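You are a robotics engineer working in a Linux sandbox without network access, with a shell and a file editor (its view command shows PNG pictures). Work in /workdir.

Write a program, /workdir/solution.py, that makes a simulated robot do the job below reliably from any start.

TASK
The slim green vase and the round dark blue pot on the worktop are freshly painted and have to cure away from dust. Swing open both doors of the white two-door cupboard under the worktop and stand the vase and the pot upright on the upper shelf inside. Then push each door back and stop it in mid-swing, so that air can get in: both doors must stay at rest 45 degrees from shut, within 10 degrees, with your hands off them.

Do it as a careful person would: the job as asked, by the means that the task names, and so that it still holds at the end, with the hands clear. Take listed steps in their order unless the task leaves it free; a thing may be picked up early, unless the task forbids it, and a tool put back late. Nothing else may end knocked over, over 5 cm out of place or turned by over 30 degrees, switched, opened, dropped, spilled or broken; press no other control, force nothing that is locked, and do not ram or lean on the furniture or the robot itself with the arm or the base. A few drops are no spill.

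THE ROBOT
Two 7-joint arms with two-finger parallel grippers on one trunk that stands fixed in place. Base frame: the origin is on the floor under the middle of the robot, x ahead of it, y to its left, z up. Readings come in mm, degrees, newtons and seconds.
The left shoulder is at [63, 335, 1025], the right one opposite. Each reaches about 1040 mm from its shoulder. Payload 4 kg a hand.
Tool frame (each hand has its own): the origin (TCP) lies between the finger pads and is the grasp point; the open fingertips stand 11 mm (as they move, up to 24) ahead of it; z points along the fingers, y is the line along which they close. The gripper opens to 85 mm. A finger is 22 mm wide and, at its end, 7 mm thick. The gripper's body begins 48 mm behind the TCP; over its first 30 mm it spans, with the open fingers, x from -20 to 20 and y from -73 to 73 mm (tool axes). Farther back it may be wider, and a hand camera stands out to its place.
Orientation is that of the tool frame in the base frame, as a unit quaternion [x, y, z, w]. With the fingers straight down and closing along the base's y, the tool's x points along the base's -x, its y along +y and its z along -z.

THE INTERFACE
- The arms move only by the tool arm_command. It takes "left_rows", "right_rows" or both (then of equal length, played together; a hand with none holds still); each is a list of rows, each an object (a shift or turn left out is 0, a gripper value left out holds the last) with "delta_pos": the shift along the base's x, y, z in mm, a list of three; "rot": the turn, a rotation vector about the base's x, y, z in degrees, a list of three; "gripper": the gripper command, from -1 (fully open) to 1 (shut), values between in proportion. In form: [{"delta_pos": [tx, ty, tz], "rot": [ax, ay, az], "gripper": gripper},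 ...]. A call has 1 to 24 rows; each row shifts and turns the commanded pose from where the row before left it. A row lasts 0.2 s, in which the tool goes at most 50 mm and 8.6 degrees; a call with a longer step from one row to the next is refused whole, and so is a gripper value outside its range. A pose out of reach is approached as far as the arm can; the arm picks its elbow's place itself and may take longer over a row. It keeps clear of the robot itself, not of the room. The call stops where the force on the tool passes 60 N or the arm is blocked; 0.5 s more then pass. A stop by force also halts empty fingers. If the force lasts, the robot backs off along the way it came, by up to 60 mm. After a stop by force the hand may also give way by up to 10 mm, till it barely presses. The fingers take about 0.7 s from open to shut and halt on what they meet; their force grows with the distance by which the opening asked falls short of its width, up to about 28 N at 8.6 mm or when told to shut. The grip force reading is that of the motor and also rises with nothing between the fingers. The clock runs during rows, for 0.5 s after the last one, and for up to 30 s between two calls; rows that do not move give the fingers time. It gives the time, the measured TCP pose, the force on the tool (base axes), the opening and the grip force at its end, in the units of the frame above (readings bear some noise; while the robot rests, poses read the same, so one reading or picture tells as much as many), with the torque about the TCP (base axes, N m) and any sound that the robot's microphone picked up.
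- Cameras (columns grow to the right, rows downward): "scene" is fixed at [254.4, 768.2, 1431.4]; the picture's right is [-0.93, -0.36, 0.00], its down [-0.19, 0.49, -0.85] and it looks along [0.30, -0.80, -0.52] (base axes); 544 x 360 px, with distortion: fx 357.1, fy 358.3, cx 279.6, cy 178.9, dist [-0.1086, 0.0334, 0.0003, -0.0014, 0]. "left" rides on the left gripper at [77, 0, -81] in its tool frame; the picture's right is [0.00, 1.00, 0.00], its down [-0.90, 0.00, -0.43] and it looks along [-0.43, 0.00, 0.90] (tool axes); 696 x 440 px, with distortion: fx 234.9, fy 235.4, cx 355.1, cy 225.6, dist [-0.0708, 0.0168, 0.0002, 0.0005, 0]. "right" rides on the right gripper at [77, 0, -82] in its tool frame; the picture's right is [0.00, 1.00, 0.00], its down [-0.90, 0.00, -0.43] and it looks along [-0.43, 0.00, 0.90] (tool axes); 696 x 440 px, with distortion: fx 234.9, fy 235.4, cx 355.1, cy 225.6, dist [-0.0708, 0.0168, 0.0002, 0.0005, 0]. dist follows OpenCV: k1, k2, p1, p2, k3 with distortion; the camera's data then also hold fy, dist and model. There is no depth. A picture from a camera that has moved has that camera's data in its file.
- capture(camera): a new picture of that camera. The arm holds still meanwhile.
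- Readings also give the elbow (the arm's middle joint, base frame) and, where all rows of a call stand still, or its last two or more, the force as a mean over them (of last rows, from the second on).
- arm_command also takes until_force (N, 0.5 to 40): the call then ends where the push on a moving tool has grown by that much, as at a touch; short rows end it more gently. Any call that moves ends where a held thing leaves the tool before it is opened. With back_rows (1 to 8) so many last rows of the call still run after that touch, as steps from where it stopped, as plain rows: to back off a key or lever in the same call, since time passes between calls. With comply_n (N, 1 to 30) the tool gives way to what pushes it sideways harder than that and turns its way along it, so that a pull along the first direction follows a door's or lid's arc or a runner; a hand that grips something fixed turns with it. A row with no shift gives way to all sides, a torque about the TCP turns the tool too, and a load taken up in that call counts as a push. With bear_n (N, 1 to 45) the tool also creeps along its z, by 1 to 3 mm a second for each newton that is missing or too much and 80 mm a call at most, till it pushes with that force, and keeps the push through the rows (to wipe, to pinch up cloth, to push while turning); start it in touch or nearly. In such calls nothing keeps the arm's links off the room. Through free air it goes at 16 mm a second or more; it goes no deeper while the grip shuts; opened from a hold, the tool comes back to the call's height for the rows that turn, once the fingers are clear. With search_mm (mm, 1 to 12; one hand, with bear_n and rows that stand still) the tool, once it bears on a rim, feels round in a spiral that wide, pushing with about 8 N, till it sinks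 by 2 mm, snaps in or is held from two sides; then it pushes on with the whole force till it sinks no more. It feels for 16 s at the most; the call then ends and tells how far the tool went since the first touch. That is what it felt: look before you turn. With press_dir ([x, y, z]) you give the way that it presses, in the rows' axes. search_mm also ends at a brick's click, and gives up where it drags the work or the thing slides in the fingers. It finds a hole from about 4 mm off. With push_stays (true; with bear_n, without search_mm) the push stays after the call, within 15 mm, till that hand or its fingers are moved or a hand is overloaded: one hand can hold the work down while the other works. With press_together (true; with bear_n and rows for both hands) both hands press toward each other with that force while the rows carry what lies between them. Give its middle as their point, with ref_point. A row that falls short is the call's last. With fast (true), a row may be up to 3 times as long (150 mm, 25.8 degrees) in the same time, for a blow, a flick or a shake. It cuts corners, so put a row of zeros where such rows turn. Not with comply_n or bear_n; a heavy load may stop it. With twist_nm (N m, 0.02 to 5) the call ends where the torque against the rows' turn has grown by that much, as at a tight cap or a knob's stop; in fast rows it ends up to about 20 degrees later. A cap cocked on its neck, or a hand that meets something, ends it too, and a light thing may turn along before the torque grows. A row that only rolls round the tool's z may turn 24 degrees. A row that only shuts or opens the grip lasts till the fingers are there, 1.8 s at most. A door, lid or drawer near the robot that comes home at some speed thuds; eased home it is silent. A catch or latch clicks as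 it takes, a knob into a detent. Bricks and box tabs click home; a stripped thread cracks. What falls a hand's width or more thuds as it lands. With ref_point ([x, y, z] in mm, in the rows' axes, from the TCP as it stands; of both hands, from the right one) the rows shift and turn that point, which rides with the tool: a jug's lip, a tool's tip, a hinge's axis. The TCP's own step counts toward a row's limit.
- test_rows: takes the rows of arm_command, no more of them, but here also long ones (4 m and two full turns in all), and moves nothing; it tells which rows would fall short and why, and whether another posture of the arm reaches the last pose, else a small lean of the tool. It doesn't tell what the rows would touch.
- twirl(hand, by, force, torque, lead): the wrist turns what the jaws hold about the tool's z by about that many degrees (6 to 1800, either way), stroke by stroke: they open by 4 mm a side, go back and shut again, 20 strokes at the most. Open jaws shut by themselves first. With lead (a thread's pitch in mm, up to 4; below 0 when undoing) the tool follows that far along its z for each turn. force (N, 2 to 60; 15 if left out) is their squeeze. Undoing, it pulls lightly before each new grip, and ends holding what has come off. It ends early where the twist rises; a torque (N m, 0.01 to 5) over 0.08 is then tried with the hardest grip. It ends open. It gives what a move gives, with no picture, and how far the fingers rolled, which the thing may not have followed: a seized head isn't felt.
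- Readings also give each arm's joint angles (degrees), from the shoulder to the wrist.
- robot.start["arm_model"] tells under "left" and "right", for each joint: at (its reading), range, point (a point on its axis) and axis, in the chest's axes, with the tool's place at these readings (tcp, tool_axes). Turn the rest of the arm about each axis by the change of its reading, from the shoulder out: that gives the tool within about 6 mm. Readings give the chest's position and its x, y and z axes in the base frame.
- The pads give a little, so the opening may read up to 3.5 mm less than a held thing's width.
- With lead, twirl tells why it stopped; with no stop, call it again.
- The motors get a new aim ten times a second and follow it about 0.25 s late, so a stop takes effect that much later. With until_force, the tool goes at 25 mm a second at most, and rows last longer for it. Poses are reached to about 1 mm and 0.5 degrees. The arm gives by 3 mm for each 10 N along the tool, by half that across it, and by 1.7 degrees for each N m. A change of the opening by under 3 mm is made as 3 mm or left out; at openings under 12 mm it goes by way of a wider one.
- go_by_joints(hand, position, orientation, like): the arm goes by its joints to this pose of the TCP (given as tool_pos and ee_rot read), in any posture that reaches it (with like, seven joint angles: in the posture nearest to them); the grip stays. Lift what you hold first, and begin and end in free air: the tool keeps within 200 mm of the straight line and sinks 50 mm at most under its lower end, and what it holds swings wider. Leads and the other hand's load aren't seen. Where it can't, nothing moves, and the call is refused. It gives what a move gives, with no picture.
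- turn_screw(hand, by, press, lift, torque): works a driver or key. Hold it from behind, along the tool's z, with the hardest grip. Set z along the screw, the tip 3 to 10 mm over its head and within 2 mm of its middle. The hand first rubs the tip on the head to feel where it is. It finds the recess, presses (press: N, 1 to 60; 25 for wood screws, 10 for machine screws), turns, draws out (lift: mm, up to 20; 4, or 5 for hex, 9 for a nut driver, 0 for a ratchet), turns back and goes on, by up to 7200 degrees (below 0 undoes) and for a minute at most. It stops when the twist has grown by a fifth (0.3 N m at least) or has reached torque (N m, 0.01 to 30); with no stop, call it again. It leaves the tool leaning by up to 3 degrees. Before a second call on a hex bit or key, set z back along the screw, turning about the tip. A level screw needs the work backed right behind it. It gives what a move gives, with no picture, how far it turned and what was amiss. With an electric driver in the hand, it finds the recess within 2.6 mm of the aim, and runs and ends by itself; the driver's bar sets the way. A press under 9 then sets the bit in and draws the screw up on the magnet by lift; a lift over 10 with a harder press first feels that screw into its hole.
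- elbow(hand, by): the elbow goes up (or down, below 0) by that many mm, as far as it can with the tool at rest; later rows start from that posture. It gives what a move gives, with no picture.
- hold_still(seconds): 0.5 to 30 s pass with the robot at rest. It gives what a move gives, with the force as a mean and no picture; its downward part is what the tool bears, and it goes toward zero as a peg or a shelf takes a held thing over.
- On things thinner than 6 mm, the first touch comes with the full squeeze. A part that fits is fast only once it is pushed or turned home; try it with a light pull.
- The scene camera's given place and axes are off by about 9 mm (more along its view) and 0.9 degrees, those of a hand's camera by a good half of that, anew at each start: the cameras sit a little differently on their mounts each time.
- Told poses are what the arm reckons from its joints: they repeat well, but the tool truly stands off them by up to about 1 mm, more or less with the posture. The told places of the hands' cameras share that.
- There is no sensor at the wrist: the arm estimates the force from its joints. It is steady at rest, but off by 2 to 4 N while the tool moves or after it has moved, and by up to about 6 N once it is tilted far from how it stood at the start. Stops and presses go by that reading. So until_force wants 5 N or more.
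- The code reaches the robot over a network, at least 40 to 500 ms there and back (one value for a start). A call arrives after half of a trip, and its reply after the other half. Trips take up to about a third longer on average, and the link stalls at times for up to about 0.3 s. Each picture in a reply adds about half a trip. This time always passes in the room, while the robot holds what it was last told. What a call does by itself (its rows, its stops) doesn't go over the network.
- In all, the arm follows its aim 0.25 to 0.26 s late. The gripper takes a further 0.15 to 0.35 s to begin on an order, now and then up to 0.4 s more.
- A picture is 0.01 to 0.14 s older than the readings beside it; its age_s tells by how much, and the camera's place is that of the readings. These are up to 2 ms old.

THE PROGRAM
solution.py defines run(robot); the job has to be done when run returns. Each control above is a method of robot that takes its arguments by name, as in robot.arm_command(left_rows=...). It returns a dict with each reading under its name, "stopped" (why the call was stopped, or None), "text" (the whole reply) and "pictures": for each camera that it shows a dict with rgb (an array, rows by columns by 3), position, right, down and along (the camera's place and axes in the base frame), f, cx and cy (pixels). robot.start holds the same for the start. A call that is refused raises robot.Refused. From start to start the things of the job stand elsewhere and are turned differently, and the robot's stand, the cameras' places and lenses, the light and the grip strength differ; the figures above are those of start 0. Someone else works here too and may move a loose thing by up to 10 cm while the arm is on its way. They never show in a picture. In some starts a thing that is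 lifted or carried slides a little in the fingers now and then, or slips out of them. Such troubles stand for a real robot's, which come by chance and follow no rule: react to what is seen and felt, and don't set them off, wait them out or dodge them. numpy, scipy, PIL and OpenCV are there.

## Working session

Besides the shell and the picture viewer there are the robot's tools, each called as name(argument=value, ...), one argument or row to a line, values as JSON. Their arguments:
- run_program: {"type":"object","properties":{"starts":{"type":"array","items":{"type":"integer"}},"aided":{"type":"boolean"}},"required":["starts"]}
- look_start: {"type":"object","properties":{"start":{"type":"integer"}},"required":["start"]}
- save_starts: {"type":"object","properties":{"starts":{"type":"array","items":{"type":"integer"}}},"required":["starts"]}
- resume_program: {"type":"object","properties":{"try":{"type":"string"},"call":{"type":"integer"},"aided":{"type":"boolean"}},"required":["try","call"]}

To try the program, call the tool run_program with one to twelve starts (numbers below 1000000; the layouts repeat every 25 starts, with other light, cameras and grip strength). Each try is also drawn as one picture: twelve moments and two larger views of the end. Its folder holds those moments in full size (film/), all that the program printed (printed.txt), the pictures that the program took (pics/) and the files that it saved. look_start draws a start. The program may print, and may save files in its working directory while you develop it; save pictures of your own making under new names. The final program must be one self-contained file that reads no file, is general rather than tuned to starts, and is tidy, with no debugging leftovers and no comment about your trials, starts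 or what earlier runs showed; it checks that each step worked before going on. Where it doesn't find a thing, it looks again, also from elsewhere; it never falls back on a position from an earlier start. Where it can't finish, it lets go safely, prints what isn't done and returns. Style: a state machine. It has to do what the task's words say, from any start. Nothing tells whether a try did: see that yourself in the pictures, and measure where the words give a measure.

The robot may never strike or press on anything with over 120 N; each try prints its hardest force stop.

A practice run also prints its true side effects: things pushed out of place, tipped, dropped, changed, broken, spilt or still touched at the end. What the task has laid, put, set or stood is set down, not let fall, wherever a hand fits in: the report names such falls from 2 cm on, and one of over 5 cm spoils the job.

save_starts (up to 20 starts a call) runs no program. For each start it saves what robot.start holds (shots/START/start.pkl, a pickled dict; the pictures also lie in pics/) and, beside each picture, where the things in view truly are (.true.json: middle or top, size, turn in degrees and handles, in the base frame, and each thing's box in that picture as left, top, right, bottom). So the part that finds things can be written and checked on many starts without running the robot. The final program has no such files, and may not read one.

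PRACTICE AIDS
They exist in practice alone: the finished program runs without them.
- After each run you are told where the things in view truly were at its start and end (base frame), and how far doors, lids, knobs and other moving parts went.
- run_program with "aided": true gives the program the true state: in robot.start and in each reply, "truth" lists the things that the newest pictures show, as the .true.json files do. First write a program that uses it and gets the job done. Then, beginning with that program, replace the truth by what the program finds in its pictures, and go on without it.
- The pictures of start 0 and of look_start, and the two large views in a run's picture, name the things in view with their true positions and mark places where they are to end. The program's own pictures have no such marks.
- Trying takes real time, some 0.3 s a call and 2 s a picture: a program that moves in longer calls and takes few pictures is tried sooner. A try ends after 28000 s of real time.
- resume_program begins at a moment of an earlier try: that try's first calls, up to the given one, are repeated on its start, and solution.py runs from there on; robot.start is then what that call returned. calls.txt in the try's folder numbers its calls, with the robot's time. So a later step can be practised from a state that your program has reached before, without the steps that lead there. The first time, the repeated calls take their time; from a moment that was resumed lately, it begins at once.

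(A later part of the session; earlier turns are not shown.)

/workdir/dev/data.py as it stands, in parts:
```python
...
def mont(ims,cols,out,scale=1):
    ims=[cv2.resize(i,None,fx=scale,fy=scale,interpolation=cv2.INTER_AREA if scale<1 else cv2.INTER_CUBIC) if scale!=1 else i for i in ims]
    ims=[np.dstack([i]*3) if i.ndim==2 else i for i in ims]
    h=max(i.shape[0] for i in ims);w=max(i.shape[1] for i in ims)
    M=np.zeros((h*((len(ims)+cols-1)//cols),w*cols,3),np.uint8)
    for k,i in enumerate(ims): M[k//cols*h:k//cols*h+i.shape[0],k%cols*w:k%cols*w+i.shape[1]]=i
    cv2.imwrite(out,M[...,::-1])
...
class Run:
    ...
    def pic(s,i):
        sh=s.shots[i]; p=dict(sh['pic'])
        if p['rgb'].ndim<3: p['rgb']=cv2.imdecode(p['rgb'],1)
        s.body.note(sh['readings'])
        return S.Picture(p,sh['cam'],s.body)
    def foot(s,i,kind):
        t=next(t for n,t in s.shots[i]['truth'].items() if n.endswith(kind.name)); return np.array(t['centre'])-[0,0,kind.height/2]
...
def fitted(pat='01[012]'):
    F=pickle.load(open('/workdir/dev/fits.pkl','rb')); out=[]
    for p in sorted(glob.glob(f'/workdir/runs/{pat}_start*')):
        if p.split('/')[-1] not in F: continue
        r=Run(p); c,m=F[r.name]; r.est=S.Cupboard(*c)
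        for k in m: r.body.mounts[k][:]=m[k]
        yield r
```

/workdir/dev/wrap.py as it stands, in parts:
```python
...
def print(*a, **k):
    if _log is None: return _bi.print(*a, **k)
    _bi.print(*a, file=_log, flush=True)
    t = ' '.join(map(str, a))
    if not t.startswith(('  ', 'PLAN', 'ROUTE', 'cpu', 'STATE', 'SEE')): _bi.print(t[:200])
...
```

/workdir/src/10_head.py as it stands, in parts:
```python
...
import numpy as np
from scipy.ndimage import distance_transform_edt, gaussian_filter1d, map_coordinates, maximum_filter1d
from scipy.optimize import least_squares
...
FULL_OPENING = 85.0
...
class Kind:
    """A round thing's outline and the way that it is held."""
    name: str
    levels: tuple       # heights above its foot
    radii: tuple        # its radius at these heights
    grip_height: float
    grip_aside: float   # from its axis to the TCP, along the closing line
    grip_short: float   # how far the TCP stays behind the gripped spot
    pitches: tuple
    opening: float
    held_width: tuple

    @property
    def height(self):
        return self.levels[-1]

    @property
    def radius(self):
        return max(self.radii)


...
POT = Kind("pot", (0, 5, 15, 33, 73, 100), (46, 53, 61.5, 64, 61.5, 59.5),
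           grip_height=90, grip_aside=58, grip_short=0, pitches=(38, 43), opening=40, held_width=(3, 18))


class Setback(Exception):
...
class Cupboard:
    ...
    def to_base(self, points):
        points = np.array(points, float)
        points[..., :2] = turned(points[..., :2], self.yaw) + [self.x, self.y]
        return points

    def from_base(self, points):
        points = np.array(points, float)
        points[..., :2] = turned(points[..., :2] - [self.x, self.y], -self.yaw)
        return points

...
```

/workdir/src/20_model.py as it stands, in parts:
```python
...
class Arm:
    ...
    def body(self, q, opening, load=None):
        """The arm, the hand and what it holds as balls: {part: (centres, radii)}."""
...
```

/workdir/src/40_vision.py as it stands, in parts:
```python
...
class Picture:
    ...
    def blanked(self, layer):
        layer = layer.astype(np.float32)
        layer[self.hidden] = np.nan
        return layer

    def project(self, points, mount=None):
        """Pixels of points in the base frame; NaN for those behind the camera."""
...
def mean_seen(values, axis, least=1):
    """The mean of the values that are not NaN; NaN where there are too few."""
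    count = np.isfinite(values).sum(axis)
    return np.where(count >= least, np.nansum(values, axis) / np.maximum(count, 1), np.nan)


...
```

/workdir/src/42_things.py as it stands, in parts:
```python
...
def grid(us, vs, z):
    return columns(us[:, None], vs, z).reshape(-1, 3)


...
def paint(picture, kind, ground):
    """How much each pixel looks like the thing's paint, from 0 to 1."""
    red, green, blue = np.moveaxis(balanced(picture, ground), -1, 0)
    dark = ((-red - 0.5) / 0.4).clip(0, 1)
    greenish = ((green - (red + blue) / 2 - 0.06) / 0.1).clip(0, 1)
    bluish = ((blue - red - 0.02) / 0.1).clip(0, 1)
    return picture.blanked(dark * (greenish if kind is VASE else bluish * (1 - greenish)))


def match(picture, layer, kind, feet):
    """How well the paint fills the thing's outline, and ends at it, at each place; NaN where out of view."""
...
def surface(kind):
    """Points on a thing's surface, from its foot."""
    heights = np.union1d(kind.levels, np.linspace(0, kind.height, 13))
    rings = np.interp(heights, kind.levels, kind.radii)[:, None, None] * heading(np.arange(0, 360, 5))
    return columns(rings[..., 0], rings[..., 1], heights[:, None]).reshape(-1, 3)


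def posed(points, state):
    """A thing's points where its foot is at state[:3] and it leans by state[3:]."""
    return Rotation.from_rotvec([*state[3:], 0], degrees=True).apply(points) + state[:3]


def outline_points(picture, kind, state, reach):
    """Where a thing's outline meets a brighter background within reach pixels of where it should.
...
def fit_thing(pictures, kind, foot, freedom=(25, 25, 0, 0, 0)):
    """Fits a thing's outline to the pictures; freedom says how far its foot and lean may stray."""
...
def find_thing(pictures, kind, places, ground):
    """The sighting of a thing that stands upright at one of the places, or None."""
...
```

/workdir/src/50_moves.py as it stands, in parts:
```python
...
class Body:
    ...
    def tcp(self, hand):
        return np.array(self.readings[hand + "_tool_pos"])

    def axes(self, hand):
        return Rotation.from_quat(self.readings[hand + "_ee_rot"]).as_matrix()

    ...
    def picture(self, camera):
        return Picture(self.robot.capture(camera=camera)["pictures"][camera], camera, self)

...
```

View /tmp/m.png

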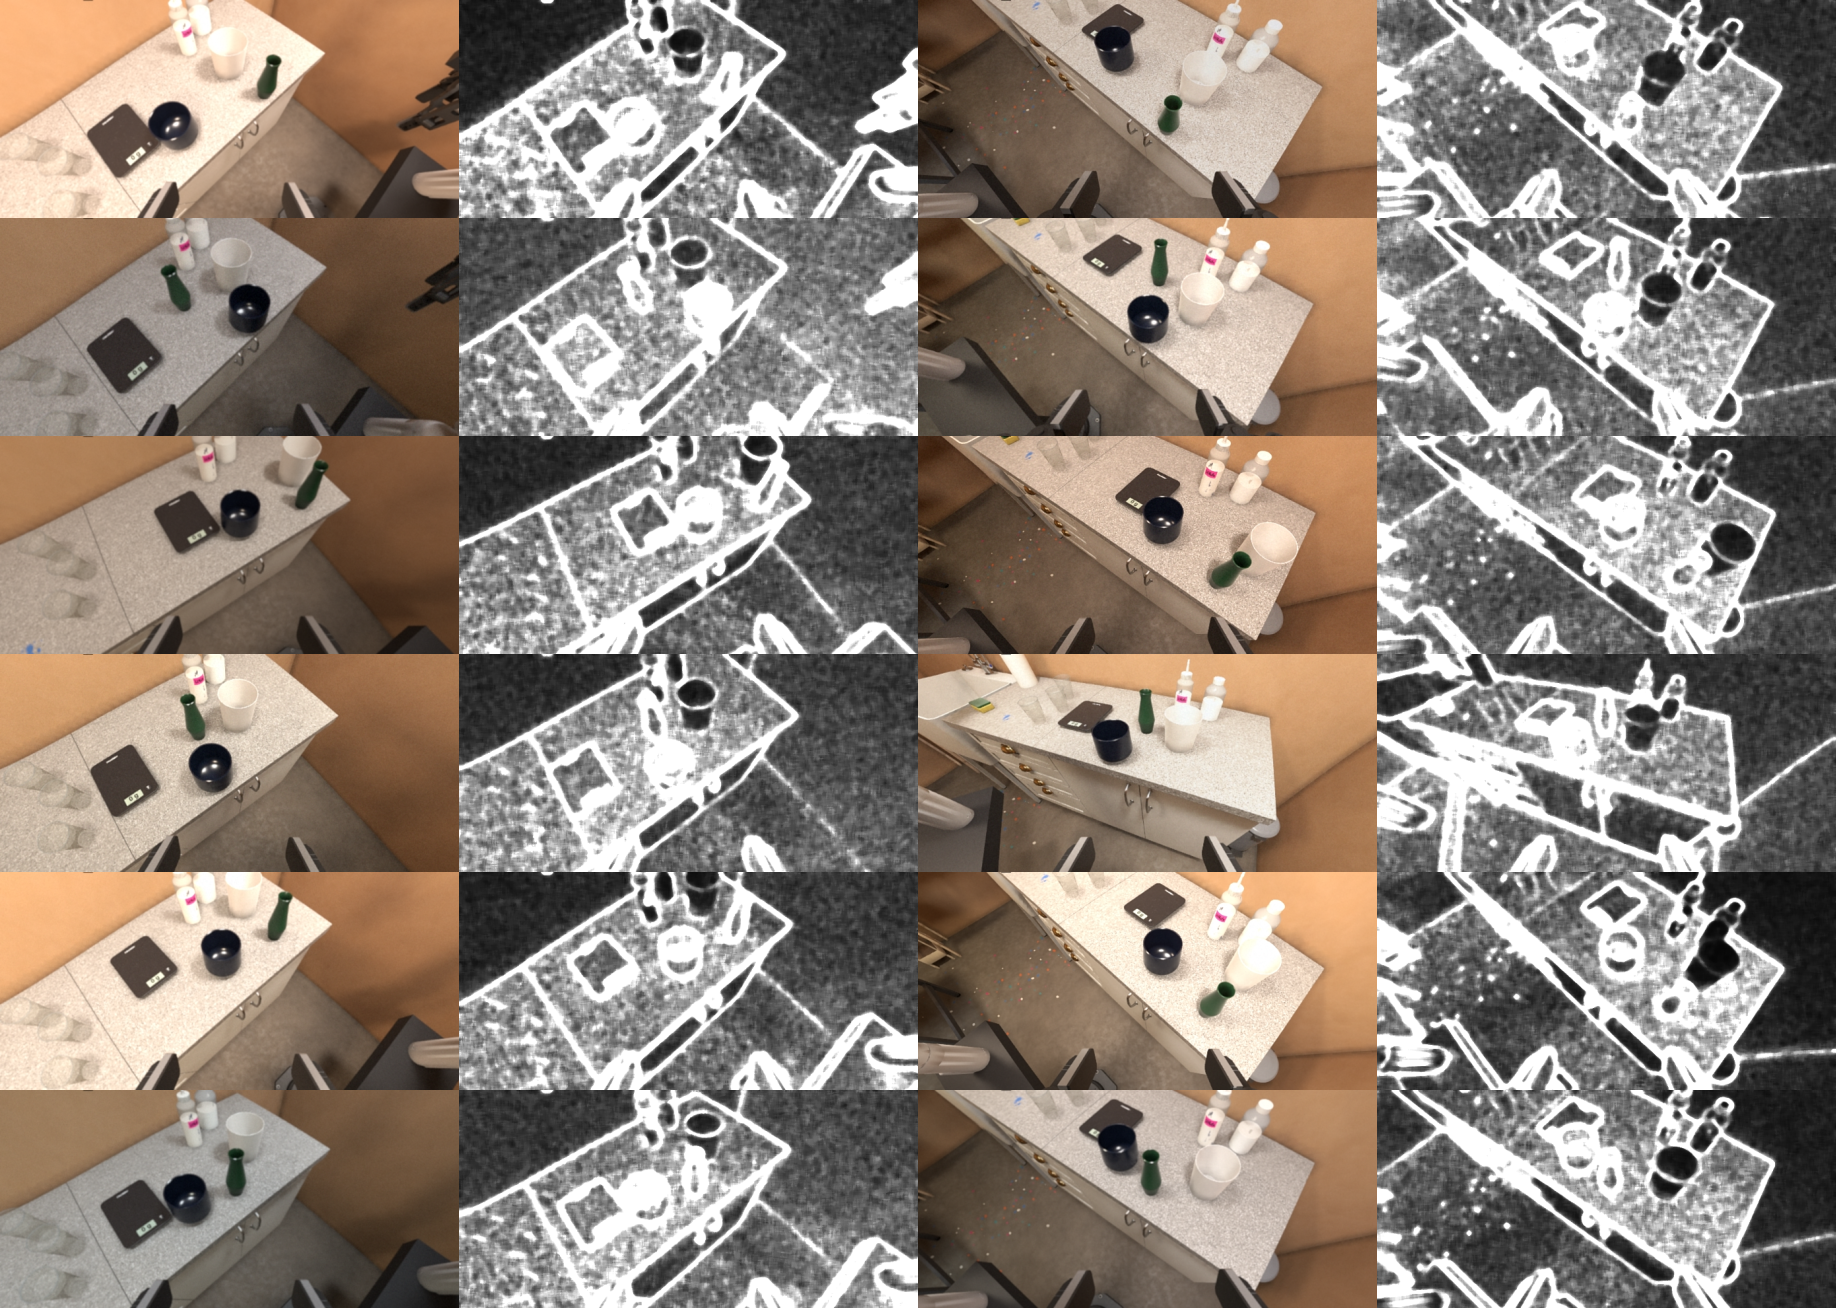

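```bash
cd /workdir && python3 - <<'E'
p='/workdir/src/10_head.py'; s=open(p).read()
s=s.replace('''    grip_height: float
    grip_aside: float   # from its axis to the TCP, along the closing line
    grip_short: float   # how far the TCP stays behind the gripped spot
    pitches: tuple
    opening: float
    held_width: tuple
''','''    grip_height: float = 0
    grip_aside: float = 0   # from its axis to the TCP, along the closing line
    grip_short: float = 0   # how far the TCP stays behind the gripped spot
    pitches: tuple = ()
    opening: float = FULL_OPENING
    held_width: tuple = ()
''')
s=s.replace('''held_width=(3, 18))
''','''held_width=(3, 18))
TUB = Kind("tub", (0, 120), (48, 64))
''')
s=s.replace("map_coordinates, maximum_filter1d","map_coordinates, maximum_filter1d, median_filter").replace("distance_transform_edt, ","")
open(p,'w').write(s)
p='/workdir/src/42_things.py'; s=open(p).read()
s=s.replace('''    dark = ((-red - 0.5) / 0.4).clip(0, 1)
''','''    if kind is TUB:
        light = np.log(picture.rgb.mean(2) + 8)
        grain = median_filter(np.abs(cv2.GaussianBlur(light, (0, 0), 0.7) - cv2.GaussianBlur(light, (0, 0), 1.6)), 5)
        speckle = np.nan_to_num(mean_seen(picture.at(picture.blanked(grain), ground).clip(0, 0.03), 0), nan=0.01)
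        pale = ((red + 0.45) / 0.2).clip(0, 1) * ((0.3 - red + blue) / 0.1).clip(0, 1)
        return picture.blanked(pale * ((0.8 - grain / speckle) / 0.4).clip(0, 1))
    dark = ((-red - 0.5) / 0.4).clip(0, 1)
''')
open(p,'w').write(s)
E
cd dev && cat > t_tub.py <<'E'
import data,numpy as np,time,sys
S=data.S
for r in data.fitted():
    W=r.est.to_base(S.grid(np.arange(30,330,8.),np.arange(-440,440,8.),870)); G=r.est.to_base(S.grid(np.arange(0,540,24.),np.arange(-440,440,24.),870))
    tt=[s['truth']['rinse tub']['centre'] for s in r.shots if 'rinse tub' in s['truth']]
    out=[]
    for idx in ((3,4,5),(5,),(17,),(27,)):
        if max(idx)>=len(r.shots): continue
        P=[r.pic(i) for i in idx]
        sc=np.array([S.match(p,S.paint(p,S.TUB,G),S.TUB,W) for p in P]); v=np.nansum(sc-.15,0); b=v.argmax()
        far=np.linalg.norm(W-W[b],axis=1)>70
        out.append(f"{(W[b]-tt[0])[:2].astype(int) if tt else r.est.from_base(W[b])[:2].astype(int)} {(sc[:,b]*100).round()} /{v[far].max()*100:.0f}")
    print(r.name[9:],bool(tt),*out,sep='|')
E
python3 t_tub.py | sed 's/\[ */[/g; s/  */ /g; s/\.//g'
```

```text
0|True|[-8 -1] [55 93 1] /61|[143 -41] [48] /30|[-16 -1] [77] /46|[-8 -9] [100] /67
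23|True|[8 -12] [77 83 57] /72|[16 -36] [59] /34|[-7 -12] [98] /41|[-7 -4] [86] /44
8|True|[7 12] [78 80 71] /47|[12 18] [74] /33|[1 -15] [99] /34|[1 -15] [93] /47
1|True|[-1 -13] [74 74 50] /49|[-1 -37] [56] /39|[-9 -13] [98] /42|[-1 2] [100] /61
10|True|[22 0] [71 88 30] /63|[30 -24] [65] /46|[6 -8] [87] /41|[14 0] [84] /42
11|True|[22 -19] [74 87 26] /47|[-154 452] [50] /33|[-9 -11] [100] /42|[14 -11] [98] /59
12|True|[-17 10] [58 81 69] /141|[-25 18] [73] /50
13|True|[-4 15] [75 85 59] /64|[0 10] [71] /41|[-4 4] [94] /42|[11 -12] [97] /47
14|True|[23 -24] [92 91 64] /88|[23 -32] [65] /41|[63 -48] [69] /46|[-8 0] [92] /40
2|True|[6 0] [55 79 56] /38|[-1 -40] [73] /42|[22 -32] [87] /29|[-1 15] [90] /46
3|True|[-15 -3] [88 60 51] /90|[0 -11] [66] /44|[-39 189] [64] /24|[-7 -19] [92] /46
5|True|[-33 -2] [53 75 53] /99|[-25 5] [67] /50|[46 5] [87] /34|[14 -2] [85] /41
6|True|[31 -16] [65 71 41] /55|[23 -24] [59] /35|[0 -16] [94] /30|[15 0] [93] /63
7|True|[-1 -6] [73 65 65] /80|[54 297] [75] /53|[14 -14] [92] /42|[-1 9] [100] /83
9|True|[-3 -12] [73 82 60] /61|[12 -44] [67] /47|[-11 3] [86] /40|[28 -28] [86] /64
29|True|[-9 -10] [71 66 40] /71|[22 -34] [65] /48|[38 -2] [76] /55|[6 5] [91] /44
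37|True|[0 -14] [71 75 82] /64|[0 -14] [82] /32|[0 -6] [89] /52|[15 1] [96] /39
38|True|[9 10] [76 80 71] /58|[15 50] [86] /41|[20 0] [87] /57|[-1 -11] [93] /42
40|True|[13 -8] [88 81 60] /107|[21 -40] [63] /44|[5 0] [94] /43|[-145 335] [100] /83
41|True|[-6 -10] [90 81 36] /51|[-14 5] [55] /28|[1 -18] [96] /37|[9 13] [99] /46
42|True|[8 -17] [85 82 71] /105|[8 -17] [71] /32|[0 -9] [99] /28|[8 -9] [99] /34
43|True|[15 6] [78 98 48] /97|[22 630] [59] /40|[7 -1] [94] /51|[0 -1] [100] /58
44|True|[-7 -4] [69 87 60] /50|[8 -28] [70] /47|[16 19] [89] /26|[16 -4] [91] /34
45|True|[7 5] [33 74 57] /77|[31 29] [75] /34|[-8 -10] [80] /42|[-8 -10] [100] /53
46|True|[-10 0] [67 76 39] /74|[-10 -16] [65] /37|[-10 15] [84] /46|[-10 -16] [87] /33
47|True|[-10 10] [89 81 29] /72|[-153 146] [42] /26|[-10 10] [99] /53|[21 -37] [93] /40
49|True|[15 -6] [81 81 13] /56|[105 641] [65] /43|[-8 -14] [94] /43|[-16 -6] [100] /45
```

```bash
cd /workdir/dev && cat > t_hand.py <<'E'
import data,numpy as np,time,sys
S=data.S
def e(s,f): return f"{(s.foot-f).round().astype(int)}"
for r in data.fitted():
    if len(r.shots)<30: continue
    out=[]
    for k,g in ((S.VASE,19),(S.POT,29)):
        name=[n for n in r.shots[g]['truth'] if n.endswith(k.name)][0]
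        f=r.foot(g,k); p=r.pic(g); off=r.body.axes(p.camera).T@(f-r.body.tcp(p.camera))
        s=S.fit_thing([p],k,f+[3,-3,0]); o=f"{e(s,f)[:-3]}] s{s.support:.1f}"
        for j in (1,3):
            p=r.pic(g+j); exp=r.body.tcp(p.camera)+r.body.axes(p.camera)@off
            s=S.fit_thing([p],k,exp,(12,12,12,6,6)); top=S.posed(np.array([0,0,k.height/2]),np.r_[s.foot,s.lean])
            t=r.shots[g+j]['truth'][name]
            o+=f" {(top-t['centre']).round().astype(int)} l{np.linalg.norm(s.lean):.0f}/{t['tilt']} s{s.support:.1f}"
        f=r.foot(g+6,k); p=r.pic(g+6); G=r.est.to_base(S.grid(np.arange(50,400,20.),np.arange(-400,400,20.),500))
        s=S.find_thing([p],k,f+S.grid(np.arange(-63,64,6.),np.arange(-63,64,6.),0),G)
        o+=' sh '+('NONE' if s is None else f"{e(s,f)[:-3]}] s{s.support:.1f} m{s.scores[0]:.1f}")
        out.append(o)
    print(r.name[9:],*out,sep=' || ')
E
python3 t_hand.py | sed 's/\[ */[/g; s/  */ /g'
```

```text
0 || [-2 -1 ] s0.8 [-2 0 1] l1/0 s1.0 [-2 -1 2] l2/0 s1.0 sh [1 -1 ] s0.9 m0.8 || [-5 0 ] s0.7 [-4 2 2] l10/10 s0.9 [3 -7 -4] l6/10 s1.0 sh [25 -6 ] s0.3 m0.9
23 || [0 0] s1.0 [-2 0 4] l2/0 s1.0 [-2 1 2] l1/0 s1.0 sh [1 0] s1.0 m0.8 || [4 3] s0.6 [0 2 2] l5/3 s0.9 [2 1 -3] l8/3 s1.0 sh [53 -4 ] s0.2 m0.9
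8 || [-4 -3 ] s0.8 [-3 -3 0] l1/0 s1.0 [-3 -2 -1] l1/0 s1.0 sh [-3 -1 ] s1.0 m0.9 || [-4 -6 ] s0.7 [-4 0 -6] l6/2 s1.0 [-4 -1 -6] l5/2 s0.9 sh [22 25 ] s0.3 m0.9
1 || [-2 -2 ] s0.9 [-3 -1 2] l1/0 s1.0 [-3 -1 3] l0/1 s1.0 sh [-2 -2 ] s1.0 m0.9 || [-5 -1 ] s0.9 [-2 -2 -3] l6/2 s1.0 [-6 3 5] l12/8 s0.9 sh [49 -1 ] s0.2 m0.8
10 || [-2 1 ] s0.9 [-3 0 3] l1/1 s1.0 [-4 0 6] l2/0 s1.0 sh [0 0] s1.0 m0.9 || [-3 0 ] s0.9 [-3 -3 -3] l6/1 s0.8 [-2 -2 -7] l1/2 s1.0 sh [17 -1 ] s0.3 m0.9
11 || [-6 1 ] s0.8 [-6 3 11] l7/0 s0.8 [-3 1 -1] l1/1 s1.0 sh [-3 1 ] s1.0 m0.8 || [-5 5 ] s0.7 [-4 2 -2] l2/8 s1.0 [0 -3 -8] l8/8 s1.0 sh [0 3] s0.8 m0.7
13 || [-2 2 ] s0.9 [-2 3 4] l2/0 s1.0 [-6 2 14] l8/0 s0.6 sh [-1 1 ] s0.9 m0.9 || [-1 0 ] s0.8 [-4 -1 -3] l6/0 s1.0 [-1 2 -5] l4/0 s1.0 sh [21 26 ] s0.2 m0.8
14 || [-1 1 ] s0.9 [-4 0 5] l4/0 s1.0 [-2 1 3] l0/3 s1.0 sh [0 0] s1.0 m0.8 || [1 0] s0.5 [-3 -1 -1] l7/1 s0.9 [0 0 -4] l5/1 s1.0 sh [36 2 ] s0.3 m0.9
2 || [-1 0 ] s0.9 [-3 -1 5] l2/0 s0.8 [0 0 4] l2/1 s1.0 sh [0 -3 ] s1.0 m0.9 || [1 -1 ] s0.7 [1 -1 -2] l1/5 s1.0 [3 -2 -1] l5/5 s0.9 sh [2 0] s0.7 m0.8
3 || [0 -3 ] s0.9 [0 -3 1] l1/0 s1.0 [-1 -1 -1] l1/0 s1.0 sh [0 -2 ] s1.0 m0.9 || [-1 -2 ] s0.7 [1 0 -1] l1/1 s1.0 [-1 -1 -1] l4/4 s1.0 sh [4 -4 ] s0.8 m0.9
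5 || [-6 -3 ] s0.8 [-5 -3 0] l1/1 s0.9 [-4 0 9] l6/0 s0.7 sh [-6 -4 ] s0.8 m0.8 || [2 -1 ] s0.8 [-3 0 1] l5/1 s0.9 [-5 -7 7] l10/1 s0.9 sh [4 -3 ] s0.7 m0.9
6 || [0 -1 ] s1.0 [-1 -1 4] l1/0 s1.0 [-1 0 4] l1/1 s1.0 sh [1 -1 ] s0.9 m0.8 || [-2 0 ] s0.8 [-2 -3 2] l2/2 s0.9 [2 2 -4] l6/2 s1.0 sh [62 16 ] s0.2 m0.9
7 || [-1 2 ] s0.9 [-3 1 3] l1/0 s0.9 [-4 3 10] l4/0 s0.7 sh [0 2] s1.0 m0.9 || [-4 0 ] s0.7 [-2 2 -4] l10/7 s0.9 [-1 2 -3] l10/7 s1.0 sh [18 7 ] s0.4 m0.8
9 || [-3 -1 ] s0.9 [-4 -1 2] l2/1 s1.0 [-4 0 3] l3/1 s0.9 sh [-2 -1 ] s0.9 m0.9 || [0 -1 ] s0.9 [2 -2 -4] l1/5 s1.0 [3 -3 -5] l5/5 s0.9 sh [0 -6 ] s0.7 m0.8
29 || [-4 0 ] s0.8 [-3 0 -1] l2/0 s1.0 [-3 3 -2] l1/0 s1.0 sh [-2 0 ] s0.8 m0.7 || [-5 1 ] s0.7 [-5 0 -1] l5/2 s1.0 [-1 -2 -6] l2/2 s1.0 sh [14 -2 ] s0.4 m0.9
37 || [-3 -4 ] s0.9 [-3 -3 1] l1/0 s0.9 [-2 -3 -1] l1/0 s0.9 sh [-2 -5 ] s0.9 m0.9 || [-1 -3 ] s0.7 [-2 -4 1] l5/7 s0.9 [3 -2 -4] l12/7 s1.0 sh [49 1 ] s0.3 m0.9
38 || [-3 3 ] s0.9 [-4 3 2] l2/0 s1.0 [-9 2 15] l6/1 s0.6 sh [-3 1 ] s1.0 m0.9 || [-3 1 ] s0.9 [-4 2 -2] l3/4 s1.0 [-1 -1 -6] l5/4 s1.0 sh [22 22 ] s0.3 m0.9
40 || [-3 1 ] s0.9 [-2 1 -2] l0/0 s1.0 [-2 1 -1] l0/1 s1.0 sh [-2 1 ] s1.0 m0.8 || [-2 -1 ] s0.7 [-3 -1 -4] l8/4 s1.0 [-3 -2 -4] l8/4 s1.0 sh [-3 -2 ] s0.8 m0.9
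41 || [-1 0 ] s1.0 [-4 -1 5] l2/0 s1.0 [-4 -1 5] l1/1 s1.0 sh [1 0] s1.0 m0.8 || [-2 3 ] s0.9 [-4 7 -5] l8/6 s0.9 [-7 -5 5] l15/7 s0.9 sh [3 2] s0.8 m0.9
42 || [-1 1 ] s0.9 [-2 2 4] l1/1 s1.0 [-3 2 7] l0/3 s1.0 sh [2 1] s1.0 m0.9 || [-2 1 ] s0.7 [-3 2 -3] l5/2 s1.0 [0 -1 -7] l5/2 s0.9 sh [-4 -3 ] s0.6 m0.8
43 || [-1 2 ] s0.8 [-3 2 5] l3/1 s1.0 [-3 2 2] l2/0 s1.0 sh [0 2] s1.0 m0.8 || [0 0] s0.7 [1 -1 -5] l10/11 s1.0 [0 3 -2] l7/10 s1.0 sh [3 3] s0.7 m0.8
44 || [0 1] s1.0 [-1 1 1] l1/0 s1.0 [-3 2 4] l2/1 s1.0 sh [1 1] s1.0 m0.9 || [0 -2 ] s0.8 [0 1 -7] l4/4 s0.9 [0 0 -5] l7/4 s1.0 sh [-1 -3 ] s0.8 m0.8
45 || [-2 -2 ] s0.9 [-1 -2 0] l1/0 s1.0 [-1 -1 0] l1/1 s1.0 sh [0 -1 ] s0.9 m0.8 || [-1 -7 ] s0.7 [-1 -4 -2] l6/4 s1.0 [-2 0 0] l16/9 s0.9 sh [3 -1 ] s0.8 m0.9
46 || [-4 -1 ] s0.9 [-4 -1 1] l1/1 s0.9 [-4 -1 3] l1/3 s1.0 sh [-3 -3 ] s1.0 m0.9 || [-3 -3 ] s0.8 [-5 3 4] l7/8 s0.9 [-1 -3 -3] l3/8 s1.0 sh [0 -1 ] s0.8 m0.9
47 || [-3 0 ] s0.8 [-2 1 0] l2/1 s1.0 [-2 0 -2] l0/1 s1.0 sh [-2 -1 ] s0.9 m0.8 || [-4 -4 ] s0.7 [-5 2 -5] l2/6 s1.0 [1 4 -7] l5/5 s1.0 sh [-1 -2 ] s0.7 m0.6
49 || [-3 -6 ] s1.0 [-4 -5 2] l1/1 s0.9 [-3 -5 -3] l2/0 s1.0 sh [-3 -4 ] s1.0 m0.9 || [-2 -7 ] s0.7 [5 -9 -5] l6/7 s1.0 [-1 -6 -2] l3/7 s0.9 sh [1 -4 ] s0.7 m0.9
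```

```bash
cd /workdir/dev && cat > t_v.py <<'E'
import data,numpy as np,cv2
S=data.S; ims=[]
def draw(p,k,state,im,col):
    pts,px,n,_=S.outline_points(p,k,state,4)
    pr=p.project(S.posed(S.surface(k),state)); pr=pr[np.isfinite(pr[:,0])]
    cv2.polylines(im,[cv2.convexHull(pr.astype(np.int32))],True,col,1)
for r in data.fitted():
    if r.name[9:] not in ('23','6','45'): continue
    for i,k in ((25,S.VASE),(35,S.POT),(29,S.POT)):
        p=r.pic(i); im=(np.clip(p.rgb/255,0,1)**0.55*255).astype(np.uint8)
        draw(p,k,np.r_[r.foot(i,k),0,0],im,(255,0,0)); ims.append(im)
data.mont(ims,3,'/tmp/m.png',0.8)
E
python3 t_v.py
```

```text
(no output)
```

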